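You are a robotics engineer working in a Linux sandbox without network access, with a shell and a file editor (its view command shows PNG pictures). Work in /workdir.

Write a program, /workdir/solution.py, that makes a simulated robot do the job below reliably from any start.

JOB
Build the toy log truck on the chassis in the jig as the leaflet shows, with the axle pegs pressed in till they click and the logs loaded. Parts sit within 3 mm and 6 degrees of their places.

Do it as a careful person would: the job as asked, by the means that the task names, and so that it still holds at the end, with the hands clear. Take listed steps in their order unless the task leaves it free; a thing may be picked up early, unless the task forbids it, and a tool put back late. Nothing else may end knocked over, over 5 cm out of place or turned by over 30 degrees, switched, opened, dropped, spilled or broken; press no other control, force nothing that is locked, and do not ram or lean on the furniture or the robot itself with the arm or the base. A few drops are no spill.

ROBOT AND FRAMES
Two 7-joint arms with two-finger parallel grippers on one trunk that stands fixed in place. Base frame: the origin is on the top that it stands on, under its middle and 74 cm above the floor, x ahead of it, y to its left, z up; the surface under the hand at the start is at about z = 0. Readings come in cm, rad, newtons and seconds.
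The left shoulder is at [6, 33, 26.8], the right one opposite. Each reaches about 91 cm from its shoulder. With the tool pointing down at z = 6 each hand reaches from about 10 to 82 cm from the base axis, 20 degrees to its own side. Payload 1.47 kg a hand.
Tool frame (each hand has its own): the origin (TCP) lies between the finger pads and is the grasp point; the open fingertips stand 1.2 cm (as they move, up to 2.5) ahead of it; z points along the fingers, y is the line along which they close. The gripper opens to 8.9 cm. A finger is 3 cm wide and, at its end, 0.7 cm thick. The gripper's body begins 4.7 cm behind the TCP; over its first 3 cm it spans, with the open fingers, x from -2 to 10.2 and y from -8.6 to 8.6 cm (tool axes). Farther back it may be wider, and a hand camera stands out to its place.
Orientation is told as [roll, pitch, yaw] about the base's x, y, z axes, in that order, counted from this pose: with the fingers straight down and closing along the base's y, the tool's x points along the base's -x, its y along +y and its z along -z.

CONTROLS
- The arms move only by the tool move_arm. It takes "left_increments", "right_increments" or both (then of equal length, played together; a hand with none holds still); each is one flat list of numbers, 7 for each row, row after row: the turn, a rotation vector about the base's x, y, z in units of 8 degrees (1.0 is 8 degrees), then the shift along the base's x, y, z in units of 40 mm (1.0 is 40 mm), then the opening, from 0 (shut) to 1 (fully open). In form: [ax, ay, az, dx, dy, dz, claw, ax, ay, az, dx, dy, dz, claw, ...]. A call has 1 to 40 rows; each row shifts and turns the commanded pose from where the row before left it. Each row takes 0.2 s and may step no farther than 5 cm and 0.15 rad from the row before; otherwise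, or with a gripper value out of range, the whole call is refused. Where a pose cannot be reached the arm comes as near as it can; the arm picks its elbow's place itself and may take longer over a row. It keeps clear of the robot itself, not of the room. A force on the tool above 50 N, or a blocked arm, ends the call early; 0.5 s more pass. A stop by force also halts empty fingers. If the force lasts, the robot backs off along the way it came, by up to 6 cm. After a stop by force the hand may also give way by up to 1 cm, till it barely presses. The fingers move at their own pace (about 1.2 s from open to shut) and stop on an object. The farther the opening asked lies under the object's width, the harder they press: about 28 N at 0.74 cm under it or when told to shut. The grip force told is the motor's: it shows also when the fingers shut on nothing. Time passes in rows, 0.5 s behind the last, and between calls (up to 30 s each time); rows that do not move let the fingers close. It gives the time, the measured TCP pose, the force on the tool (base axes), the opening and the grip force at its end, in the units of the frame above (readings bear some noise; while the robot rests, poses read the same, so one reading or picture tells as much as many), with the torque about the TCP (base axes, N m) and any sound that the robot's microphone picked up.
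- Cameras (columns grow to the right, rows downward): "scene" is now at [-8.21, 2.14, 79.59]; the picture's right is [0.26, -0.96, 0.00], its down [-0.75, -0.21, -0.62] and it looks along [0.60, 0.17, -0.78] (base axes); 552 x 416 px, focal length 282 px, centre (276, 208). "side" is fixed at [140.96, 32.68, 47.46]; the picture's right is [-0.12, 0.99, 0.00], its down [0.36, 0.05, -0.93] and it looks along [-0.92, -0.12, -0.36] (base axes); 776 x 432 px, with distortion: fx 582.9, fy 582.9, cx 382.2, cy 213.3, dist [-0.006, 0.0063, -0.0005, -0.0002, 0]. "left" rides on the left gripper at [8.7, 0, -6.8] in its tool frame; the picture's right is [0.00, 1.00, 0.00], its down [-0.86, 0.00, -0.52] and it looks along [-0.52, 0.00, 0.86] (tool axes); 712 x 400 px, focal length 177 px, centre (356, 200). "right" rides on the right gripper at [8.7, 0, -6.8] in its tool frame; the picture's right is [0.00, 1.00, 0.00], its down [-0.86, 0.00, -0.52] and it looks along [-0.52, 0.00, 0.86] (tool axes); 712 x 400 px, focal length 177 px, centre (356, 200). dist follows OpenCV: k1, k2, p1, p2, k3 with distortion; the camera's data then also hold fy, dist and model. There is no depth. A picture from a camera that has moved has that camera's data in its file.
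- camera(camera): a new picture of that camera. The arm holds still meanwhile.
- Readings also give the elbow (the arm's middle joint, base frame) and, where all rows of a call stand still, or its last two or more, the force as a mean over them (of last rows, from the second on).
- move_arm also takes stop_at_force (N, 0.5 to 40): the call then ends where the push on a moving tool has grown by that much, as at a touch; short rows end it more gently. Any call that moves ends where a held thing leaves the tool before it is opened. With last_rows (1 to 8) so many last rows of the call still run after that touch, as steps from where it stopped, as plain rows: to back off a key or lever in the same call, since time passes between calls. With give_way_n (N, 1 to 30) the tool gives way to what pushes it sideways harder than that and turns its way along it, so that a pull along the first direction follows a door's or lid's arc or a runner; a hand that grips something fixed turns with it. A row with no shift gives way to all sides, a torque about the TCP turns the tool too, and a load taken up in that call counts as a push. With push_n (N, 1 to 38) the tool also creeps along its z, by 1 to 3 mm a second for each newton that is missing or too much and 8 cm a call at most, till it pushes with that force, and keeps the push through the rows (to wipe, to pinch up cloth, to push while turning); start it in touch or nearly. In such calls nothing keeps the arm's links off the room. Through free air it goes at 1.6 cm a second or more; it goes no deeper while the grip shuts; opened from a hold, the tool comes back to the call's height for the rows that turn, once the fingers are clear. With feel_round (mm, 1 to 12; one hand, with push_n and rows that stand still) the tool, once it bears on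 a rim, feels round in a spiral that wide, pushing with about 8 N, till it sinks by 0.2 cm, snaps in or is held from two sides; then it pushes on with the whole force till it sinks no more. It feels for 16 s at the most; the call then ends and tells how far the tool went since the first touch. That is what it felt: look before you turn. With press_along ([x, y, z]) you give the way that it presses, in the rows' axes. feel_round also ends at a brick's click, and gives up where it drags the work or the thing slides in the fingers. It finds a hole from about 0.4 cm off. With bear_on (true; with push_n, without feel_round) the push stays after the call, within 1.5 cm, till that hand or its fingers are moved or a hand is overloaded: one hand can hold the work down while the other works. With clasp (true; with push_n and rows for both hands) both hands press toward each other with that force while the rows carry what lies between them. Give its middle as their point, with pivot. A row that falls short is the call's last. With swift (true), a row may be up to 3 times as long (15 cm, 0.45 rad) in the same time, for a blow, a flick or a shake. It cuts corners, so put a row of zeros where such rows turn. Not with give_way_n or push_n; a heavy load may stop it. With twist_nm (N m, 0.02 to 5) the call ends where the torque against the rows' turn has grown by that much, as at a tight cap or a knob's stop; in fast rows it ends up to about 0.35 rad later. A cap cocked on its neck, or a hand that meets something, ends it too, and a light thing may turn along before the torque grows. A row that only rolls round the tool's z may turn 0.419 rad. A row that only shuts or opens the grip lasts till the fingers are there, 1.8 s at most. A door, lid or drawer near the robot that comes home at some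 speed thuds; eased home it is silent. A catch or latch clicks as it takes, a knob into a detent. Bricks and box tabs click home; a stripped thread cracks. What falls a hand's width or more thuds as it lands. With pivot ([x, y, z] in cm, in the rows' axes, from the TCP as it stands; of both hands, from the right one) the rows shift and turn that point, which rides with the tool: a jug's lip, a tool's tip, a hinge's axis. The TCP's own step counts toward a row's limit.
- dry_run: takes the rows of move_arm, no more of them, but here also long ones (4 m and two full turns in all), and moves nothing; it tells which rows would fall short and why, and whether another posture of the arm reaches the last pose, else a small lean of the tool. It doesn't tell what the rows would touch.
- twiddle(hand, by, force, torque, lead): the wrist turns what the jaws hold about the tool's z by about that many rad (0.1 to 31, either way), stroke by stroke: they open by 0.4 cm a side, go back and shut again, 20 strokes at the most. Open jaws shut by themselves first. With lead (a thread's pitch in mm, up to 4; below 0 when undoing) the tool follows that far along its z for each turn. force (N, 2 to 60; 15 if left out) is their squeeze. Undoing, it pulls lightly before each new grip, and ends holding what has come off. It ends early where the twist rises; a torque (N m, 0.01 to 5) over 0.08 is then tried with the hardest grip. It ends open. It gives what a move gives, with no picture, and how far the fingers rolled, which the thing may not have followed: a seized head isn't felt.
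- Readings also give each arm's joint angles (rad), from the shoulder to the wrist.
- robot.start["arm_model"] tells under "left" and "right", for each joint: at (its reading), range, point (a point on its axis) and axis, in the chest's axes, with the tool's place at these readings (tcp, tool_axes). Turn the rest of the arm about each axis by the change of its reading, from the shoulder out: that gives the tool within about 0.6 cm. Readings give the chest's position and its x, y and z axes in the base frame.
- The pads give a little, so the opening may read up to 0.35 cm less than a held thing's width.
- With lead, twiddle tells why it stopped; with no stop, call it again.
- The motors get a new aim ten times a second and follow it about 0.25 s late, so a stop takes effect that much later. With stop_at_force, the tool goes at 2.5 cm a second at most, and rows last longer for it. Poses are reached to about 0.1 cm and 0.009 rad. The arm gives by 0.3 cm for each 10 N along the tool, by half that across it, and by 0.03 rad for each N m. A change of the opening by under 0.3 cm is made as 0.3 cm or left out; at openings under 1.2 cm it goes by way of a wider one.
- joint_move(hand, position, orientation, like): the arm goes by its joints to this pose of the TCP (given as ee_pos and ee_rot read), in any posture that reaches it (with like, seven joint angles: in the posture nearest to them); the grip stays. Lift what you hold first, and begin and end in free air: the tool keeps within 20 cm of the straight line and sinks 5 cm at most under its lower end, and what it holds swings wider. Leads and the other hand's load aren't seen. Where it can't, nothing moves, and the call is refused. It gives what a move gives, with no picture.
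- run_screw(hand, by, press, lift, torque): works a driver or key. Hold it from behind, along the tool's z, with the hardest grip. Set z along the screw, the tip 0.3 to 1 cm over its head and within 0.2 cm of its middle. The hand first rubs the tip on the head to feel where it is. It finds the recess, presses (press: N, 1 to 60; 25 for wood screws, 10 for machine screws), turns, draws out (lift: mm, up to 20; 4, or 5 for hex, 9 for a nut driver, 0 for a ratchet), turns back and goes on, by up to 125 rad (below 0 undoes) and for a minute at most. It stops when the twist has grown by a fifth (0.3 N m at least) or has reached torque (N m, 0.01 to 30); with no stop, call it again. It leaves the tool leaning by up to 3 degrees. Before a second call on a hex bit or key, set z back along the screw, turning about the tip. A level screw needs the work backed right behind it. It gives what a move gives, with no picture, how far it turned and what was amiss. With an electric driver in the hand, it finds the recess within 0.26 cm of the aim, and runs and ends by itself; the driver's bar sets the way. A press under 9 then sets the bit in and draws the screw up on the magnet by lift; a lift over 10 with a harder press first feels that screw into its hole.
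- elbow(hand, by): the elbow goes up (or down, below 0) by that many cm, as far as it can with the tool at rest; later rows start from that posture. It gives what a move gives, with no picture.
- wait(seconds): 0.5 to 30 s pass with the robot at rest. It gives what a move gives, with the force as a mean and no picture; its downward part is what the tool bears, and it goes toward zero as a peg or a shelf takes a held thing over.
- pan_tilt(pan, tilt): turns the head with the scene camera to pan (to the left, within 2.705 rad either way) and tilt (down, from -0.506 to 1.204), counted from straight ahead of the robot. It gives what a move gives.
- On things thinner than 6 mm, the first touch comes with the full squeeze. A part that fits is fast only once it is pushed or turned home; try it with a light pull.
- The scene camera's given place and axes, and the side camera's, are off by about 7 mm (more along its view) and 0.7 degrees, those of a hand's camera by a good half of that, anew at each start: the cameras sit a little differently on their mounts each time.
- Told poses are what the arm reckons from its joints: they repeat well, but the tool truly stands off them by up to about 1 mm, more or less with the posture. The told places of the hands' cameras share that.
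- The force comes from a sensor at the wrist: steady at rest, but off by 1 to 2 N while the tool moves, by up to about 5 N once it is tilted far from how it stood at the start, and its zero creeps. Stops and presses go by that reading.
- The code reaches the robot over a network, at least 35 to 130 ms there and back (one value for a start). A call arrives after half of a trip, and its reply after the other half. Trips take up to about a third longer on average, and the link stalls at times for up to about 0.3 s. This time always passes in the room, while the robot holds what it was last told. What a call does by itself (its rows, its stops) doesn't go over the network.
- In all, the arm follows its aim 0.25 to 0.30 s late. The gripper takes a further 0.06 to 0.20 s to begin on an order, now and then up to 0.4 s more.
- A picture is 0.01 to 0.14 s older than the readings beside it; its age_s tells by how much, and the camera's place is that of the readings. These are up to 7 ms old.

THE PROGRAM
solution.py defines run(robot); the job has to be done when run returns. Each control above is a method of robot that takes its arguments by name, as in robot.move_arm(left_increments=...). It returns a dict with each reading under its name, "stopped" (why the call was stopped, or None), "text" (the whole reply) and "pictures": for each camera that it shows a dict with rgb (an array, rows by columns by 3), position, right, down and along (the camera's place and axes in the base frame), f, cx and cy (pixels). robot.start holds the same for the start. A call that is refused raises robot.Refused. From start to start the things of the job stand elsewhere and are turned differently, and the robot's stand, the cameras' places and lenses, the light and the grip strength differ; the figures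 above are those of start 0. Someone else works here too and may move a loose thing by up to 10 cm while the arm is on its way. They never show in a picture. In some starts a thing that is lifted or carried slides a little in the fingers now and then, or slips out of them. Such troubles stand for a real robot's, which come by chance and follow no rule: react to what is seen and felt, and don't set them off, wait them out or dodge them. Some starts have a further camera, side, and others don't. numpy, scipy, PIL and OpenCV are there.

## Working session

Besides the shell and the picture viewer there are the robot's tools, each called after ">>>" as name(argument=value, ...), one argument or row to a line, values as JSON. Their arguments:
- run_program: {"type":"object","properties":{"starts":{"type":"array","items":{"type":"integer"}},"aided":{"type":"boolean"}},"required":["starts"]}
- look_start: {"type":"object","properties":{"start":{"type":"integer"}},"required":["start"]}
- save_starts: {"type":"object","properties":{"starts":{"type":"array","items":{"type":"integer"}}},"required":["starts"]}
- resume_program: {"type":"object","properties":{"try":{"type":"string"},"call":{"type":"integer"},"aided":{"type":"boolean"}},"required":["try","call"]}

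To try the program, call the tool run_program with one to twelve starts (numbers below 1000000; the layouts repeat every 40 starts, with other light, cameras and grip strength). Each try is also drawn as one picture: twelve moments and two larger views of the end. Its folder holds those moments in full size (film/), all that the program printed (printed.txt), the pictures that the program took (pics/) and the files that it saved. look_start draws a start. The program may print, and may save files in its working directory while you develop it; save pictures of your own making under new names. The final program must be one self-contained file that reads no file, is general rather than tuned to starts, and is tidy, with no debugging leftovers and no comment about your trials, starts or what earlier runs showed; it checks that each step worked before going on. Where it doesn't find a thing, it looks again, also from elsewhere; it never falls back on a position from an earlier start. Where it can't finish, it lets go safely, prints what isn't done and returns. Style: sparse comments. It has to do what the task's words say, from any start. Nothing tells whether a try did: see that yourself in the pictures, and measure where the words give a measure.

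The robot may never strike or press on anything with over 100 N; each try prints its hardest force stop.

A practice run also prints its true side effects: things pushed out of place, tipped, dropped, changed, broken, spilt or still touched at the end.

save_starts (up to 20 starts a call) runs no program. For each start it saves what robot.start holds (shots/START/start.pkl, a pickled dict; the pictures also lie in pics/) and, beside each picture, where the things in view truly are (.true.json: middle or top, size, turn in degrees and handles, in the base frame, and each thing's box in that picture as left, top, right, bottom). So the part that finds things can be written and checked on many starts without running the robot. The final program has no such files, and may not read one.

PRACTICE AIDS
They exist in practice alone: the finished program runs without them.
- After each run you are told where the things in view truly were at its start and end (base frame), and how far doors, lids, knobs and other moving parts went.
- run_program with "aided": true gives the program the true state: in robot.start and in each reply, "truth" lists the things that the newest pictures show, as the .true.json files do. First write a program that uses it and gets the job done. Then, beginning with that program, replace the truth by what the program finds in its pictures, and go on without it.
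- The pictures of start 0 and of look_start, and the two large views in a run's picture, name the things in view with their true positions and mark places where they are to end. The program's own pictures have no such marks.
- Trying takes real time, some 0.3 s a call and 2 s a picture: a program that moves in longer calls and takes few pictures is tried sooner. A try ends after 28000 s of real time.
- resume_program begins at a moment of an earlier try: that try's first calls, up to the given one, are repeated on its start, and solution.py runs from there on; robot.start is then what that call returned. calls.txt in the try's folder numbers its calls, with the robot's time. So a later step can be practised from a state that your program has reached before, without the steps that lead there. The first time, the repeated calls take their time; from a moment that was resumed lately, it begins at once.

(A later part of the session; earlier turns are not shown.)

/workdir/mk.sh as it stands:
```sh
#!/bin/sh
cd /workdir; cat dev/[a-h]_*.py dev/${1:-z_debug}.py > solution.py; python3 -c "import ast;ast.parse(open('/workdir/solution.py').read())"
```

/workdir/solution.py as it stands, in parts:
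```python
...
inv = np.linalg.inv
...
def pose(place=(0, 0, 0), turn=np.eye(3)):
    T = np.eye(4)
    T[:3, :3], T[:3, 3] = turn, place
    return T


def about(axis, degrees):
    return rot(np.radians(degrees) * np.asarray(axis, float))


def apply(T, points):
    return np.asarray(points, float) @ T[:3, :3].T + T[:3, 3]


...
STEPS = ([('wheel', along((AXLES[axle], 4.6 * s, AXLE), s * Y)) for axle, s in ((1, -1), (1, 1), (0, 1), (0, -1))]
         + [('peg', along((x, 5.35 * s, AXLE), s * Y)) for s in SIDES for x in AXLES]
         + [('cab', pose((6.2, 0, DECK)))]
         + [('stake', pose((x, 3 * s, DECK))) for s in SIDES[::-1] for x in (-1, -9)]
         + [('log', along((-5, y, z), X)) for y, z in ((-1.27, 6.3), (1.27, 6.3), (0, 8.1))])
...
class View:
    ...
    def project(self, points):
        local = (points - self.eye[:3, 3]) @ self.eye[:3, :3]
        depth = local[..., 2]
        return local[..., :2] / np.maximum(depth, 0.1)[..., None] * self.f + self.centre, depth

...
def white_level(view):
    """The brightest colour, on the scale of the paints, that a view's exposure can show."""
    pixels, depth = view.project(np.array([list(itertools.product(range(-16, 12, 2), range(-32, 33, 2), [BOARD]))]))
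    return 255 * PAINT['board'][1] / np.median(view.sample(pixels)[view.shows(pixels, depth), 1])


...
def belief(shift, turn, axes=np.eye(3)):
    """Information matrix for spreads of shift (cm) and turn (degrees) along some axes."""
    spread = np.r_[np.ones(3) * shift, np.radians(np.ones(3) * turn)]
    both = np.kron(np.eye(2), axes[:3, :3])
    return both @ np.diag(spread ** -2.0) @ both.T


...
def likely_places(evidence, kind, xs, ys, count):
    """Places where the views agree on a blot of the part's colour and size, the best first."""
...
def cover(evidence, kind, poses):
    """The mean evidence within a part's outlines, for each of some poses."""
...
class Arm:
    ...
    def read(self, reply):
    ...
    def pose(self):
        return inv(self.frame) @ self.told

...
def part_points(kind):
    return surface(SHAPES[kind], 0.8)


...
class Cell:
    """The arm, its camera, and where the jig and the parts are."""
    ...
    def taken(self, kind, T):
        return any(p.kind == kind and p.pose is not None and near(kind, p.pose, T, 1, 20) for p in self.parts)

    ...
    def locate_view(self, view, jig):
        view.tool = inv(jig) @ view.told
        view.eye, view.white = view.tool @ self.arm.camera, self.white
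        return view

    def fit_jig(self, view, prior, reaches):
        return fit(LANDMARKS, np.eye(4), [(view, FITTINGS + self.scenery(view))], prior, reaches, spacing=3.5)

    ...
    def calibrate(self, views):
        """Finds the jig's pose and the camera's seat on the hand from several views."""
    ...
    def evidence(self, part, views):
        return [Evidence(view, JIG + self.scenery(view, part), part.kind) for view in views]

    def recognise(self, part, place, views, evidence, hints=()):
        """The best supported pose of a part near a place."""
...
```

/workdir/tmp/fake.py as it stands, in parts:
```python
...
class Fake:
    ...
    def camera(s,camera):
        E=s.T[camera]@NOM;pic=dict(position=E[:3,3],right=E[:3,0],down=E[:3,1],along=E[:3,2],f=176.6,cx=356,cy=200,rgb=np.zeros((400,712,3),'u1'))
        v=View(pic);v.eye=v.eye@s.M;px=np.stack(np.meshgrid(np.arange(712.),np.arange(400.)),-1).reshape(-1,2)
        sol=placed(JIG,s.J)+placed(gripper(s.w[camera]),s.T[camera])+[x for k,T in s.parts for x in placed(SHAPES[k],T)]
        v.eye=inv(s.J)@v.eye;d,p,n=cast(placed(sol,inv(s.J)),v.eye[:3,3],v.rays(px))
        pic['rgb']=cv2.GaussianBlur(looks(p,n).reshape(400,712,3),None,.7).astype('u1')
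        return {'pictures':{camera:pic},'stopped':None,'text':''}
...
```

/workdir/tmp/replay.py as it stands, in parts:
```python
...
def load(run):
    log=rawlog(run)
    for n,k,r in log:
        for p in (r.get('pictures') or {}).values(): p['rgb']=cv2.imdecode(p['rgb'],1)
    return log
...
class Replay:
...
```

```bash
cd /workdir && awk 'NR>=360 && NR<=430 {printf "%s %s %s | ", $1,$2,$4} END {print ""}' runs/047_start275/calls.txt; ls runs/047_start275/pics | grep png | awk -F_ '$1>=385 && $1<=470' | tr '\n' ' '; echo; cat runs/047_start275/pics/420_left.json | head -30; ls runs/047_start275; cat tmp/p245.py | head -30
```

```text
360 476.1 move_arm | 361 477.2 move_arm | 362 478.2 move_arm | 363 478.3 camera | 364 482.1 move_arm | 365 483.3 move_arm | 366 483.4 camera | 367 485.8 move_arm | 368 487.0 move_arm | 369 488.4 move_arm | 370 489.8 move_arm | 371 490.8 move_arm | 372 496.6 move_arm | 373 497.4 move_arm | 374 500.5 joint_move | 375 500.6 camera | 376 505.4 move_arm | 377 506.2 move_arm | 378 509.1 joint_move | 379 510.6 move_arm | 380 510.6 camera | 381 514.8 move_arm | 382 515.8 move_arm | 383 515.9 camera | 384 520.0 move_arm | 385 520.0 camera | 386 524.1 move_arm | 387 524.2 camera | 388 529.1 move_arm | 389 530.3 move_arm | 390 530.4 camera | 391 532.1 move_arm | 392 532.2 camera | 393 534.6 move_arm | 394 534.7 camera | 395 538.6 move_arm | 396 539.6 move_arm | 397 539.7 camera | 398 541.3 move_arm | 399 541.4 camera | 400 543.6 move_arm | 401 543.7 camera | 402 559.7 move_arm | 403 560.7 move_arm | 404 560.7 camera | 405 562.2 move_arm | 406 563.6 move_arm | 407 563.6 camera | 408 565.9 move_arm | 409 566.0 camera | 410 570.0 move_arm | 411 571.1 move_arm | 412 571.4 camera | 413 574.0 move_arm | 414 576.2 move_arm | 415 576.2 camera | 416 578.5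 move_arm | 417 578.5 camera | 418 585.5 move_arm | 419 586.5 move_arm | 420 586.5 camera | 421 588.6 move_arm | 422 589.6 move_arm | 423 589.6 camera | 424 592.1 move_arm | 425 592.2 camera | 426 598.0 move_arm | 427 599.0 move_arm | 428 599.1 camera | 429 600.5 move_arm | 430 601.5 move_arm | 
387_left.png 390_left.png 396_left.png 402_left.png 405_left.png 415_left.png 420_left.png 423_left.png 426_left.png 428_left.png 431_left.png 433_left.png 435_left.png 438_left.png 440_left.png 442_left.png 446_left.png 449_left.png 451_left.png 454_left.png 457_left.png 459_left.png 462_left.png 466_left.png 468_left.png 
{"position": [60.39, 33.21, 26.89], "right": [0.5027, -0.8645, 0.0006], "down": [-0.8597, -0.5, 0.1049], "along": [-0.0905, -0.0532, -0.9945], "f": 176.6, "cx": 356.0, "cy": 200.0, "age_s": 0.031}calls.txt
film
film.png
pics
printed.txt
solution.py
exec(open('/workdir/tmp/replay.py').read())
import json
np.set_printoptions(precision=2,suppress=True,linewidth=200)
log=load('026_start229');R=Replay(log);c=Cell(R)
RUN='031_start245'
def pic(n,name='left'):
    d=json.load(open(f'/workdir/runs/{RUN}/pics/{n:03d}_{name}.json'));d['rgb']=cv2.imread(f'/workdir/runs/{RUN}/pics/{n:03d}_{name}.png')[...,::-1];return d
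nom=c.arm.camera.copy()
def vw(n,w):
    v=View(pic(n));v.told=v.eye@inv(nom);v.width=w;return v
c.jig=pose((54.11,28.61,-.03),about(Z,44.9));v=vw(6,8.87);c.locate_view(v,c.jig);c.white=white_level(v);print(c.white)
c.calibrate([vw(n,8.87) for n in (9,13,19,22,24)]);print(c.jig[:3,3],c.arm.camera[:3,3])
wheels=[p for p in c.parts if p.kind=='wheel']
for p,(k,T) in zip(wheels,STEPS): p.pose=T
pegs=[p for p in c.parts if p.kind=='peg'];pegs[0].pose=STEPS[4][1];pegs[1].pose=STEPS[5][1]
peg=pegs[2];goal=STEPS[6][1];print('goal',goal[:3,3])
def look(n,w):
    v=c.locate_view(vw(n,w),c.jig);e,v.support=c.fit_jig(v,belief(.04,.07),(2,1.5));return c.locate_view(v,c.jig@e),e
if __name__=='__main__':
  v,e=look(196,3.06);T,s=c.see(peg,peg.pose,[v],belief(.15,3));print('pick',offset(T,peg.pose)[:3],np.degrees(offset(T,peg.pose)[3:]),s,'tool',v.tool[:3,3])
  ims=[crop(v,peg.pose[:3,3]-1.5*Y,4)]
  peg.pose=None;G=None
  for n in (203,210,217,224):
    v,e=look(n,1.45)
    if G is None: G=inv(v.tool)@shifted(goal,4.7*Y)
    T,s=c.see(peg,v.tool@G,[v],belief(.4,8),(6,3,1.5))
    G=inv(v.tool)@T
    peg.pose=T;c.load=None
    W,sw=c.see(wheels[2],STEPS[2][1],[v],belief(.2,6),(6,3,1.5));peg.pose=None
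    print(n,f'{v.support:.2f}',e[:3,3],'tool',v.tool[:3,3],v.tool[:3,2],v.tool[:3,0],'peg sh',T[:3,3]-goal[:3,3],'tip',apply(T,-3.4*Z)-goal[:3,3],f'{s:.2f}','inhand',G[:3,3],G[:3,2],'wheel',offset(W,STEPS[2][1])[:3],W[:3,2],f'{sw:.2f}')
```

```bash
cd /workdir && cat > tmp/m275.py <<'EOF'
import glob, json, cv2, numpy as np, sys
run='/workdir/runs/047_start275'
calls=[l.split() for l in open(run+'/calls.txt')]
cams=[c for c in calls if c[3]=='camera']
pics=sorted(glob.glob(run+'/pics/*_left.png'))
pics=[p for p in pics if not p.split('/')[-1].startswith('000')]
print(len(cams),len(pics))
off=len(pics)-len(cams)
ims=[]
for i,c in enumerate(cams):
    if 363<=int(c[0])<=412:
        p=pics[i+off];d=json.load(open(p.replace('.png','.json')))
        print(c[0],c[1],p[-12:],d['position'])
        im=cv2.imread(p);cv2.putText(im,f'{c[0]} {c[1]}s',(5,20),0,.7,(0,255,255),2);ims.append(cv2.resize(im,None,fx=.62,fy=.62,interpolation=cv2.INTER_AREA))
ims=ims[:15]
while len(ims)%3: ims.append(ims[0]*0)
cv2.imwrite('/workdir/tmp/m275.png',np.vstack([np.hstack(ims[i:i+3]) for i in range(0,len(ims),3)]))
EOF
python3 tmp/m275.py
```

```text
132 132
363 478.3 402_left.png [59.82, 27.75, 20.2]
366 483.4 405_left.png [33.39, 51.57, 15.53]
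375 500.6 415_left.png [56.09, 29.3, 37.02]
380 510.6 420_left.png [60.39, 33.21, 26.89]
383 515.9 423_left.png [66.38, 21.49, 19.95]
385 520.0 426_left.png [50.97, 25.39, 22.99]
387 524.2 428_left.png [64.65, 17.87, 28.64]
390 530.4 431_left.png [33.85, 46.97, 20.07]
392 532.2 433_left.png [29.28, 55.33, 20.07]
394 534.7 435_left.png [37.58, 38.02, 20.1]
397 539.7 438_left.png [39.84, 53.23, 20.16]
399 541.4 440_left.png [29.08, 59.72, 20.06]
401 543.7 442_left.png [40.22, 40.63, 20.09]
404 560.7 446_left.png [51.7, 15.39, 26.12]
407 563.6 449_left.png [60.82, 13.68, 20.04]
409 566.0 451_left.png [56.41, 5.5, 34.12]
412 571.4 454_left.png [64.48, 30.01, 26.14]
```

View /workdir/tmp/m275.png

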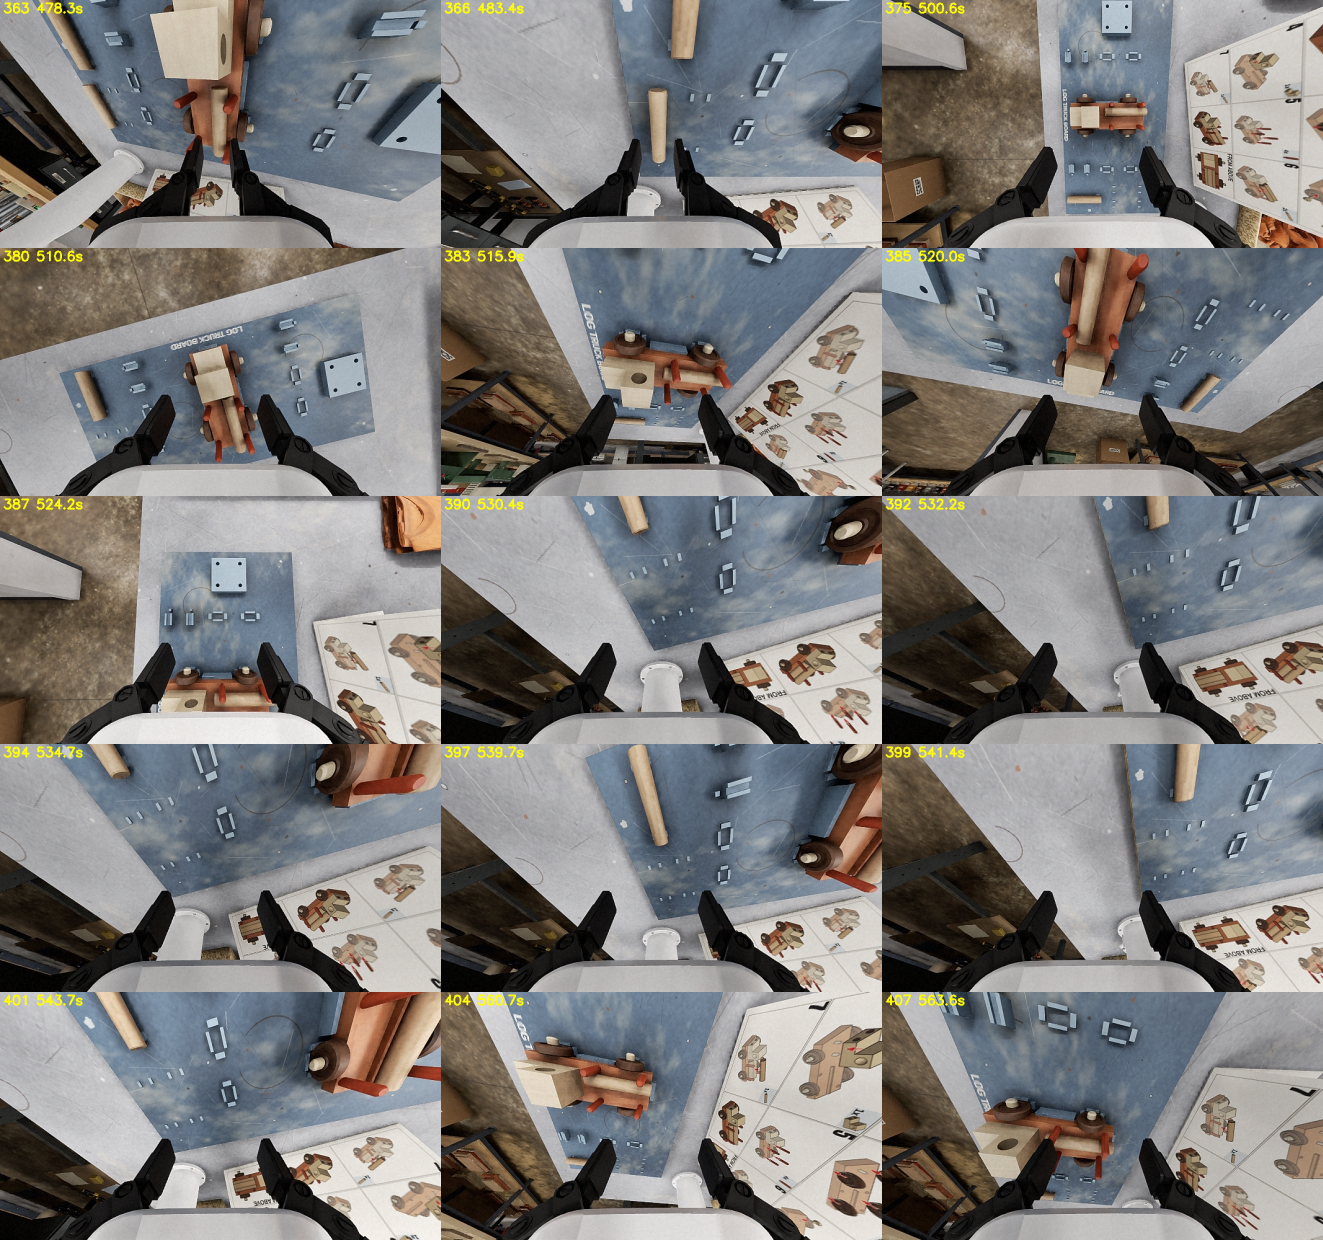

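```bash
cd /workdir && for k in wheel peg cab stake log; do echo "$k: $(grep -l "the $k slipped" runs/*/printed.txt runs/*/notes.txt 2>/dev/null | xargs -n1 dirname | sort -u | wc -l)"; done; grep -l "the log slipped" runs/*/printed.txt runs/*/notes.txt 2>/dev/null | xargs -n1 dirname | sort -u | while read d; do echo "$d $(tail -n1 $d/printed.txt | cut -c1-40) $(grep -B6 -m1 'log slipped' $d/notes.txt 2>/dev/null | grep TAKE | tail -1 | cut -c1-50) $(grep -m1 -A12 'log slipped' $d/notes.txt 2>/dev/null | grep -m1 'found' | sed 's/<.*>//' | cut -c1-60)"; done; sed -n 1,25p dev/z_drop.py >/dev/null; tail -n 18 dev/z_drop.py
```

```text
wheel: 24
peg: 11
cab: 11
stake: 18
log: 18
runs/009_start61 Setback: the log slipped out of the fing [400 548s] TAKE log [-6.95 30.9   2.5 ] px 0.00 de 
runs/010_start136 The truck is built. [437 615s] TAKE log [ 7.52 28.4   2.5 ] px 0.00 de 
runs/014_start19 Not in place: 2 x log [498 762s] TAKE log [-6.95 25.4   2.5 ] px 0.00 de 
runs/014_start37 The truck is built. [488 726s] TAKE log [ 7.52 28.4   2.5 ] px 0.00 de 
runs/015_start14 The truck is built. [569 837s] TAKE log [-6.95 30.9   2.5 ] px 1.20 de 
runs/015_start19 The truck is built. [520 745s] TAKE log [-6.95 30.9   2.5 ] px -0.60 d 
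runs/015_start20 The truck is built. [588 948s] TAKE log [-6.95 25.4   2.5 ] px -1.70 d 
runs/015_start3 The truck is built. [643 1066s] TAKE log [-6.95 30.9   2.5 ] px 0.00 d 
runs/015_start36 The truck is built. [646 1003s] TAKE log [-6.95 25.4   2.5 ] px 0.00 d 
runs/016_start198 The truck is built. [439 601s] TAKE log [-6.95 25.4   2.5 ] px 0.00 de 
runs/022_start64 The truck is built. [387 552s] TAKE log [-6.95 25.4   2.5 ] px 1.20 de 
runs/022_start90464 Not in place: 2 x log [441 647s] TAKE log [ 7.52 28.4   2.5 ] px 0.00 de 
runs/023_start202 The truck is built. [351 472s] TAKE log [-6.95 25.4   2.5 ] px 0.00 de 
runs/024_start218 The truck is built. [400 548s] TAKE log [-6.95 30.9   2.5 ] px -0.60 d 
runs/045_start254 The truck is built.  
runs/045_start255 The truck is built.  
runs/046_start262 The truck is built.  
runs/047_start275 Not in place: 2 x log  
        s.armed=False;s.arm.play=play2
    def prepare(s,part,*a):
        if part.astray and part.kind!='cab' and not getattr(part,'shoved',0):
            part.shoved=1
            if s.rng.random()<.5: s.shove(part);raise Setback('forced shove')
        return super().prepare(part,*a)
    def put(s,*a):
        step=s.missing()[0];s.armed=step in s.drops;s.drops.discard(step);super().put(*a)
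def run(robot):
    r=Logger(robot); t0=time.time()
    try:
        job=Drops(r)
        job.build()
        job.finish()
        r.say('END',job.missing(),job.jig[:3,3].round(2).tolist(),np.degrees(rotvec(job.jig)))
    except Exception: r.say(traceback.format_exc());print(traceback.format_exc()[-200:])
    finally:
        import resource;r.say('real',round(time.time()-t0),'MB',resource.getrusage(0).ru_maxrss//1000)
```

```bash
cd /workdir && export OMP_NUM_THREADS=1 OPENBLAS_NUM_THREADS=1 && cat dev/d_find.py | sed -n 60,147p && cat tmp/replay.py | head -40
```

```text
        own = unlike([[[colour + (0, warmer, 0)]] for warmer in (-0.08, 0.08, 0.24)])
        self.view, self.depth = view, depth
        self.image = (np.tanh((np.minimum(behind, 9) - own) / 3) * (depth > 0)).astype(np.float32)

    def votes(self, points, image=None):
        """From -1 to 1 for each point, and whether the view can show it."""
        pixels, depth = self.view.project(points)
        shown = self.view.shows(pixels, depth) & (self.view.sample(pixels, self.depth) > depth - 0.4)
        return self.view.sample(pixels, self.image if image is None else image) * shown, shown


def likely_places(evidence, kind, xs, ys, count):
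    """Places where the views agree on a blot of the part's colour and size, the best first."""
    step = BULK[kind] / 2 + 0.15
    grid = np.stack(np.meshgrid(np.arange(*xs, step), np.arange(*ys, step), np.arange(BULK[kind], 9, step),
                                indexing='ij'), -1).reshape(len(np.arange(*xs, step)), -1, 3)
    total, views = 0, 0
    for e in evidence:
        blur = BULK[kind] * e.view.f[0] / e.view.eye[2, 3]
        marks = np.maximum(e.image, 0)
        blots = gaussian_filter(marks, 0.6 * blur) - gaussian_filter(marks, 4 * blur)
        votes, shown = e.votes(grid, blots)
        total, views = total + np.sqrt(np.maximum(votes, 0)), views + shown
    field, grid = (total / (views + 1) - 0.012 * grid[..., 2]).ravel(), grid.reshape(-1, 3)
    places = []
    while len(places) < count and field.max() > 0.22:
        places.append(grid[field.argmax()])
        field[norm(grid - places[-1], axis=1) < 2 + 3 * BULK[kind]] = 0
    return places


@functools.lru_cache(None)
def skin(kind):
    """Points spread evenly over a part, with their normals, and its middle."""
    corners = part_points(kind)
    middle, dice = (corners.min(0) + corners.max(0)) / 2, np.random.default_rng(0)
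    shape, radius = placed(SHAPES[kind], pose(1000 * Z - middle)), norm(corners - middle, axis=1).max()
    found = []
    for way in unit(dice.normal(size=(150, 3))):
        rays = unit(dice.uniform(-radius, radius, (60, 3)) - 200 * way)
        depth, paint, normal = cast(shape, 1000 * Z + 200 * way, rays)
        found.append(np.hstack([200 * way + depth[:, None] * rays, normal])[paint == PAINTS.index(kind)])
    found = dice.permutation(np.vstack(found))[:300]
    return found[:, :3], found[:, 3:], middle


def attitudes(kind):
    if kind == 'cab':
        faces = [np.eye(3)] + [about(axis, a) for axis, a in ((X, 90), (X, -90), (Y, 90), (Y, -90), (X, 180))]
    else:
        faces = [about(Y, tilt) for tilt in (0, 30, 60, 90, 90, 120, 180)]
    return np.array([about(Z, yaw) @ face for face in faces for yaw in range(0, 360, 15)])


def cover(evidence, kind, poses):
    """The mean evidence within a part's outlines, for each of some poses."""
    points, normals, middle = skin(kind)
    turns = poses[:, :3, :3].transpose(0, 2, 1)
    at, facing = poses[:, None, :3, 3] + (points + middle) @ turns, normals @ turns
    return 2 * np.mean([e.votes(at)[0] * np.abs((facing * unit(at - e.view.eye[:3, 3])).sum(-1))
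                        for e in evidence], axis=(0, 2))


def likely_poses(evidence, kind, place, room):
    """Resting poses near a place in which a part would explain the most, the best first."""
    points, _, middle = skin(kind)

    def score(poses):
        at = poses[:, None, :3, 3] + points[:100] @ poses[:, :3, :3].transpose(0, 2, 1)
        lowest = room.gaps(at.reshape(-1, 3), 1.5).reshape(len(at), -1).min(1)
        return cover(evidence, kind, poses @ pose(-middle)) - 0.15 * np.maximum(np.abs(lowest) - 0.15, 0)

    poses, dice = np.array([pose(place, turn) for turn in attitudes(kind)]), np.random.default_rng(0)
    scores = score(poses)
    for round_, spread in enumerate(np.geomspace(1.2, 0.15, 130)):
        if round_ in (35, 70):
            poses, scores = (a[np.argsort(-scores)[:len(a) * 6 // 10]] for a in (poses, scores))
        moved = poses.copy()
        moved[:, :3, 3] += dice.normal(0, 0.8 * spread, (len(poses), 3))
        moved[:, :3, :3] = rot(dice.normal(0, 0.2 * spread * (round_ > 15), (len(poses), 3))) @ poses[:, :3, :3]
        new = score(moved)
        poses[new > scores], scores = moved[new > scores], np.maximum(new, scores)
    found = []
    for T in poses[np.argsort(-scores)[:(scores > 0).sum()]] @ pose(-middle):
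        if not any(near(kind, T, other, 0.8, 12) for other in found):
            found.append(T)
    return found

exec(open('/workdir/tmp/lib.py').read())
def rawlog(run):
    f=open((glob.glob(f'/workdir/runs/{run}/log.pkl')+glob.glob(f'/workdir/runs/{run}*/log.pkl'))[0],'rb');log=[]
    while True:
        try: e=pickle.load(f)
        except Exception: return log
        log+=e if isinstance(e,list) else [e]
def load(run):
    log=rawlog(run)
    for n,k,r in log:
        for p in (r.get('pictures') or {}).values(): p['rgb']=cv2.imdecode(p['rgb'],1)
    return log
class End(Exception): pass
class Replay:
    class Refused(Exception): pass
    def __init__(s,log): s.log=log;s.start=log[0][2];s.i=0
    def __getattr__(s,name):
        def call(**k):
            s.i+=1
            if s.i>=len(s.log) or s.log[s.i][0]!=name: raise End(f'{s.i} {name}')
            if 'refused' in s.log[s.i][2]: raise s.Refused(s.log[s.i][2]['refused'])
            return s.log[s.i][2]
        return call
def survey_views(log,hand='left'):
    "calibrated cell and a view for each picture of that hand, by call number"
    c=Cell(Replay(log));c.jig=rough_jig([View(log[0][2]['pictures'][n]) for n in('scene','left','right')])[1]
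    vs={};w=8.87;c.arm.camera=NOM
    for i,(n,k,r) in enumerate(log):
        w=r.get(hand+'_width',w)
        if n=='camera' and hand in r['pictures']: v=View(r['pictures'][hand]);v.width=w;vs[i]=v
    first=list(vs.values())[:5]
    c.jig=c.jig@c.fit_jig(c.locate_view(first[0],c.jig),belief(2,3),(14,8,4,2))[0]
    c.calibrate(first)
    for v in vs.values():
        e,v.support=c.fit_jig(c.locate_view(v,c.jig),belief(.04,.07),(2,1.5));c.locate_view(v,c.jig@e)
    return c,vs
def crop(v,p,r=3.0,s=None,marks=()):
    px,d=v.project(np.array(p,float));h=int(r*v.f[0]/d);s=s or 200/h
    M=np.array([[s,0,200-s*px[0]],[0,s,200-s*px[1]]])
    im=cv2.warpAffine(v.rgb[...,::-1],M,(400,400),flags=cv2.INTER_CUBIC).clip(0,255);im=(255*(im/255)**.7).astype('u1')
```

```bash
cd /workdir && python3 - <<'EOF'
import glob, json, numpy as np
run='/workdir/runs/047_start275'
calls=[l.split() for l in open(run+'/calls.txt')]
cams=[c for c in calls if c[3]=='camera']
pics=sorted(glob.glob(run+'/pics/*_left.png'))[1:]
pics=[p for p in sorted(glob.glob(run+'/pics/*_left.png')) if not p.split('/')[-1].startswith('000')]
R=np.array([[1,-1,0],[1,1,0],[0,0,2**.5]])/2**.5
for c,p in zip(cams,pics):
    if int(c[0])>=380 and int(c[0])<520 or int(c[0])<25:
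        d=json.load(open(p.replace('.png','.json')))
        print(c[0],c[1],p[-12:-9],((np.array(d['position'])-(54.1,28.6,0))@R).round(0).astype(int),end=' | ')
EOF
```

```text
5 12.8 006 [ 1 -1 37] | 8 15.0 009 [ 2 -1 37] | 11 21.3 013 [ 8 -1 27] | 16 29.4 019 [  4 -13  20] | 18 33.6 022 [-4  0 23] | 20 37.5 024 [  0 -15  29] | 23 60.2 028 [  4 -28  20] | 380 510.6 420 [ 8 -1 27] | 383 515.9 423 [  4 -14  20] | 385 520.0 426 [-4  0 23] | 387 524.2 428 [  0 -15  29] | 390 530.4 431 [-1 27 20] | 392 532.2 433 [ 1 36 20] | 394 534.7 435 [-5 18 20] | 397 539.7 438 [ 7 27 20] | 399 541.4 440 [ 4 40 20] | 401 543.7 442 [-1 18 20] | 404 560.7 446 [-11  -8  26] | 407 563.6 449 [ -6 -15  20] | 409 566.0 451 [-15 -18  34] | 412 571.4 454 [ 8 -6 26] | 415 576.2 457 [ 3  4 20] | 417 578.5 459 [-6 -4 26] | 420 586.5 462 [16 43 20] | 423 589.6 466 [ 7 47 20] | 425 592.2 468 [11 36 20] | 428 599.1 471 [  9 -22  20] | 431 601.6 474 [  9 -33  20] | 433 603.7 476 [ 21 -21  20] | 435 610.8 478 [ 11 -27  20] | 438 613.8 481 [  5 -38  20] | 441 617.3 484 [ 24 -26  20] | 443 621.9 487 [ 11 -22  20] | 445 623.8 489 [ 24 -21  20] | 448 628.5 492 [  5 -33  20] | 451 633.3 495 [ 11 -17  20] | 453 635.2 497 [ 18 -27  20] | 456 638.2 500 [ 28 -12  20] | 458 643.1 502 [ -4 -30  20] | 461 646.6 505 [-14 -36  20] | 464 652.3 508 [  2 -19  20] | 466 656.3 511 [-11 -19  20] | 469 659.8 514 [-12  -2  26] | 471 662.5 516 [-16 -16  34] | 474 668.7 519 [21 -3 20] | 477 672.0 522 [17 12 20] | 479 674.3 524 [ 5  2 26] | 482 685.7 527 [ 19 -16  20] | 484 687.8 529 [ 10 -23  20] | 487 690.5 532 [  4 -15  20] | 489 694.2 535 [ 18 -11  20] | 491 696.9 537 [ 6  1 26] | 494 701.2 540 [21  0 20] | 497 707.5 543 [ 6  0 20] | 500 710.2 546 [-2  9 20] | 502 712.3 548 [10 12 20] | 504 718.8 550 [16 30 20] | 506 720.9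 552 [11 42 20] | 509 724.0 555 [ 8 20 20] | 511 731.4 558 [13 28 20] | 513 733.4 560 [ 9 40 20] | 515 736.2 562 [ 4 18 20] | 519 768.2 566 [ 2 -1 37] | 
```

```bash
cd /workdir && export OMP_NUM_THREADS=1 OPENBLAS_NUM_THREADS=1 && cat > tmp/p275.py <<'EOF'
exec(open('/workdir/tmp/replay.py').read())
import json
np.set_printoptions(precision=2,suppress=True,linewidth=200)
log=load('026_start229');R=Replay(log);c=Cell(R)
RUN='047_start275'
def pic(n,name='left'):
    d=json.load(open(f'/workdir/runs/{RUN}/pics/{n:03d}_{name}.json'));d['rgb']=cv2.imread(f'/workdir/runs/{RUN}/pics/{n:03d}_{name}.png')[...,::-1];return d
nom=c.arm.camera.copy()
def vw(n,w=8.87):
    v=View(pic(n));v.told=v.eye@inv(nom);v.width=w;return v
c.jig=pose((54.11,28.61,-.03),about(Z,44.9));v=vw(13);c.locate_view(v,c.jig);c.white=white_level(v);print(c.white)
c.jig=c.jig@c.fit_jig(c.locate_view(v,c.jig),belief(2,3),(14,8,4,2))[0]
c.calibrate([vw(n) for n in (9,13,19,22,24)]);print(c.jig[:3,3],c.arm.camera[:3,3])
for kind in ('wheel','peg','cab','stake'):
    for p,T in zip([p for p in c.parts if p.kind==kind],[T for k,T in STEPS if k==kind]): p.pose=T
logs=[p for p in c.parts if p.kind=='log'];logs[0].pose=STEPS[13][1];logs[1].pose=None;lost=logs[1]
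def look(n,w=8.87):
    v=c.locate_view(vw(n,w),c.jig);e,v.support=c.fit_jig(v,belief(.04,.07),(2,1.5));return c.locate_view(v,c.jig@e)
if __name__=='__main__':
    views=[look(n) for n in (550,552,555)];close=[look(n) for n in (558,560,562)]
    ev=c.evidence(lost,views);ims=[]
    for place in likely_places(ev,'log',(-10,26),(10,50),3):
        T,s=c.recognise(lost,place,views,ev);print(place,None if T is None else (T[:3,3],T[:3,2]),s)
        hints=[T] if s>.45 else []
        if hints: place=T[:3,3]
        ev2=c.evidence(lost,close)
        T,s=c.recognise(lost,place,close,ev2,hints);print('   close',None if T is None else (T[:3,3],T[:3,2],cover(ev2,'log',T[None])),s)
        if T is not None:
            row=[]
            for v in close:
                im=np.ascontiguousarray(v.rgb[...,::-1].clip(0,255).astype('u1'))
                for q in v.project(apply(T,part_points('log')))[0][::3]: cv2.circle(im,tuple(int(x) for x in q),1,(0,0,255),-1)
                row.append(cv2.resize(im,None,fx=.62,fy=.62,interpolation=cv2.INTER_AREA))
            ims.append(np.hstack(row))
    cv2.imwrite('/workdir/tmp/p275.png',np.vstack(ims))
EOF
head -12 tmp/lib.py; ./mk.sh; python3 tmp/p275.py; cp fin/solution.py solution.py
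```

```text
import sys,glob,pickle,time
for f in sorted(glob.glob('/workdir/dev/[a-h]_*.py')): exec(compile(open(f).read(),f,'exec'))
np.set_printoptions(precision=3,suppress=True,linewidth=170)
NOM=pose((8.64,0,-6.86),np.array([[0,-.8557,-.5174],[1,0,0],[0,-.5174,.8557]]));NOM[:3,:3]=Rotation.from_matrix(NOM[:3,:3]).as_matrix()
def draw(view,es,box=None,s=3,gam=.7):
    x0,y0,x1,y1=box or (0,0,*view.size)
    im=cv2.resize(view.rgb[y0:y1,x0:x1,::-1].astype('u1'),None,fx=s,fy=s,interpolation=cv2.INTER_CUBIC)
    im=(255*(im/255.)**gam).astype('u1')
    for e in es:
        for p,n,d,w in zip(e.pixels,e.across,e.shift,e.weight):
            a=(p-[x0,y0]+.5)*s-.5;b=a+n*d*s
            if w>.1: cv2.line(im,tuple((a*16).astype(int)),tuple((b*16).astype(int)),(0,255,255),1,cv2.LINE_AA,4)
246.76527
[54.02 28.64  0.13] [ 8.83  0.36 -6.97]
[12.   28.15  3.55] None 0.0
   close (array([ 8.66, 28.42,  2.6 ]), array([ 1., -0.,  0.]), array([0.11])) 0.7304375243252903
[ 7.05 28.15  3.55] (array([ 6.39, 28.44,  2.61]), array([-1., -0.,  0.])) 0.1880496074527667
   close (array([ 8.55, 28.44,  2.55]), array([ 1.,  0., -0.]), array([0.12])) 0.7854393343962773
[ 2.65 28.15  3.55] (array([ 6.42, 28.44,  2.61]), array([-1., -0.,  0.])) 0.183887185636311
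   close (array([ 5.92, 28.44,  2.61]), array([-1., -0., -0.]), array([0.03])) 0.1660894304765578
```

```bash
cd /workdir && cp fin/solution.py tmp/final045.py
grep -n -A12 "^def near" dev/*.py | cut -d- -f3- | cut -c1-130; sed -n 1,75p dev/f_plan.py; grep -n "way_off\|rise" dev/[a-h]_*.py | cut -c1-170
```

```text
dev/b_model.py:105:def near(kind, a, b, distance, degrees):
    """Whether two poses of a part agree so closely, apart from turns that don't show."""
    tilt = np.degrees(norm(offset(a, b)[3:])) if kind == 'cab' else angle(a[:3, 2], b[:3, 2])
    if kind in ('wheel', 'log'):
        tilt = min(tilt, 180 - tilt)
    return norm((a - b)[:3, 3]) < distance and tilt < degrees


def in_holder(kind, T):
    return any(near(kind, T, holder, 0.4, 5) for holder in HOLDERS.get(kind, []))


def finger_reach(width):


# ---------------------------------------------------------------- planning

# Where a part may be pinched: point, closing direction, width, and how little that is liked.
PINCHES = {'wheel': [((0, 0, 0), Y, 4.98, 0), ((1.7, 0, 0), Z, 1.4, 7)],
           'peg': [((0, 0, 0.45), Y, 1.46, 0), ((0, 0, -1.7), Y, 0.67, 5), ((0, 0, -1.15), Z, 4.5, 7)],
           'stake': [((0, 0, 3.1), Y, 1.18, 0), ((0, 0, 2.0), Y, 1.18, 1), ((0, 0, 0.8), Y, 1.18, 4),
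                     ((0, 0, 1.6), Z, 5.4, 7)],
           'log': [((0, 0, s), Y, 2.18, abs(s) + 0.5 * s * s * (abs(s) > 2)) for s in (0, -1.5, 1.5, -3.2, 3.2)],
           'cab': [((-1.3, 0, 3.2), Y, 5.0, 0), ((-1.8, 0, 4.4), Y, 5.0, 0.5), ((1.5, 0, 1.5), Y, 5.0, 1.5),
                   ((-1.8, 0, 4.3), X, 4.2, 0.7), ((0, 0, 1.4), X, 7.8, 3),
                   ((-3.0, 0, 4.6), Y, 5.0, 3), ((-0.6, 0, 4.6), Y, 5.0, 2), ((2.9, 0, 1.7), Y, 5.0, 4),
                   ((-1.8, 1.5, 4.7), X, 4.2, 2.5), ((-1.8, -1.5, 4.7), X, 4.2, 2.5)]}
ROOM_TO_TAKE, ROOM_TO_TURN, ROOM_TO_LEAVE, LEAST_ROOM = 1.6, 3.8, 0.8, 0.6


def surface(solids, spacing):
    points = []
    for round_, T, size, _ in solids:
        def spread(half):
            return np.linspace(-half, half, int(2 * half / spacing) + 2)
        if round_:
            turns = np.linspace(0, 2 * np.pi, int(7 * size[:2].max() / spacing) + 6, endpoint=False)
            own = [(r * np.cos(a), r * np.sin(a), z) for z in spread(size[2]) for a in turns
                   for r in [np.interp(z, (-size[2], size[2]), size[:2])]]
        else:
            own = np.array(list(itertools.product(*map(spread, size))))
            own = own[(np.abs(own) > size - 1e-6).any(1)]
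        points.append(apply(T, own))
    return np.vstack(points)


@functools.lru_cache(None)
def hand_points(width):
    """Groups of points on the hand, fingertips first, each with the room that it needs."""
    shape = gripper(width)
    tips = [s for s in shape if s[2][0] < 1.6]
    return [(surface(tips, 0.45), 0.08), (surface([s for s in shape if s[2][0] > 1.6], 1.1), 0.4),
            (surface(WRIST, 1.8), 1.0)]


@functools.lru_cache(None)
def part_points(kind):
    return surface(SHAPES[kind], 0.8)


class Room:
    """Solids to keep clear of."""

    def __init__(self, solids):
        self.round = np.array([s[0] for s in solids])
        self.turn, self.centre = np.array([s[1][:3, :3] for s in solids]), np.array([s[1][:3, 3] for s in solids])
        self.size = np.array([[*[size[:2].max()] * 2, size[2]] if round_ else size for round_, _, size, _ in solids])
        self.span = (np.abs(self.turn) @ self.size[..., None])[..., 0]

    def gaps(self, points, limit=2.5, bench=True):
        near = ((self.centre + self.span + limit > points.min(0))
                & (self.centre - self.span - limit < points.max(0))).all(1)
        gaps = np.minimum(points[:, 2], limit) if bench else np.full(len(points), float(limit))
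        for round_, turn, centre, size in zip(self.round[near], self.turn[near], self.centre[near], self.size[near]):
            x, y, z = np.abs(turn.T @ (points - centre).T)
            out = (np.hypot(x, y) - size[0], z - size[2]) if round_ else (x - size[0], y - size[1], z - size[2])
            gaps = np.minimum(gaps, np.sqrt(sum(np.maximum(o, 0) ** 2 for o in out)) + np.minimum(np.max(out, 0), 0))
        return gaps

    def spare(self, groups, path, enough=0.3):
        """The least room left over when groups of points go through some poses."""
        least = enough
        for points, need in groups:
            for T in path:
                least = min(least, self.gaps(apply(T, points), need + enough).min() - need)
                if least < 0:
                    return least
        return least
dev/c_vision.py:167:        rise = tones[:, 4:] - tones[:, :-4]
dev/c_vision.py:168:        match = (rise * unit(contrasts)).sum(-1)
dev/c_vision.py:169:        match *= np.clip(match / (norm(rise, axis=-1) + 1e-6), 0, 1)
dev/g_cell.py:248:    def travel(self, target, rise=None):
dev/g_cell.py:251:        start = arm.target if rise is None else shifted(arm.target, rise)
dev/h_job.py:158:    def way_off(self, part):
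dev/h_job.py:213:        self.travel(shifted(end, in_view * back + apart) @ inv(self.held), self.way_off(part))
dev/h_job.py:238:        for rise in 0.15 * np.arange(6):
dev/h_job.py:239:            if rise:
dev/h_job.py:241:            left = self.creep(shifted(tool, rise * Z), back, unloaded, PUSH['peg'])
dev/h_job.py:245:        if rise and left > 0.25:
dev/h_job.py:247:            self.go([shifted(arm.pose, -0.7 * rise * Z)], 0.2)
dev/h_job.py:334:        self.set_down(end @ inv(self.held), self.way_off(part))
dev/h_job.py:410:    def set_down(self, tool, rise=None):
dev/h_job.py:411:        self.travel(shifted(tool, 1.5 * Z), rise)
```

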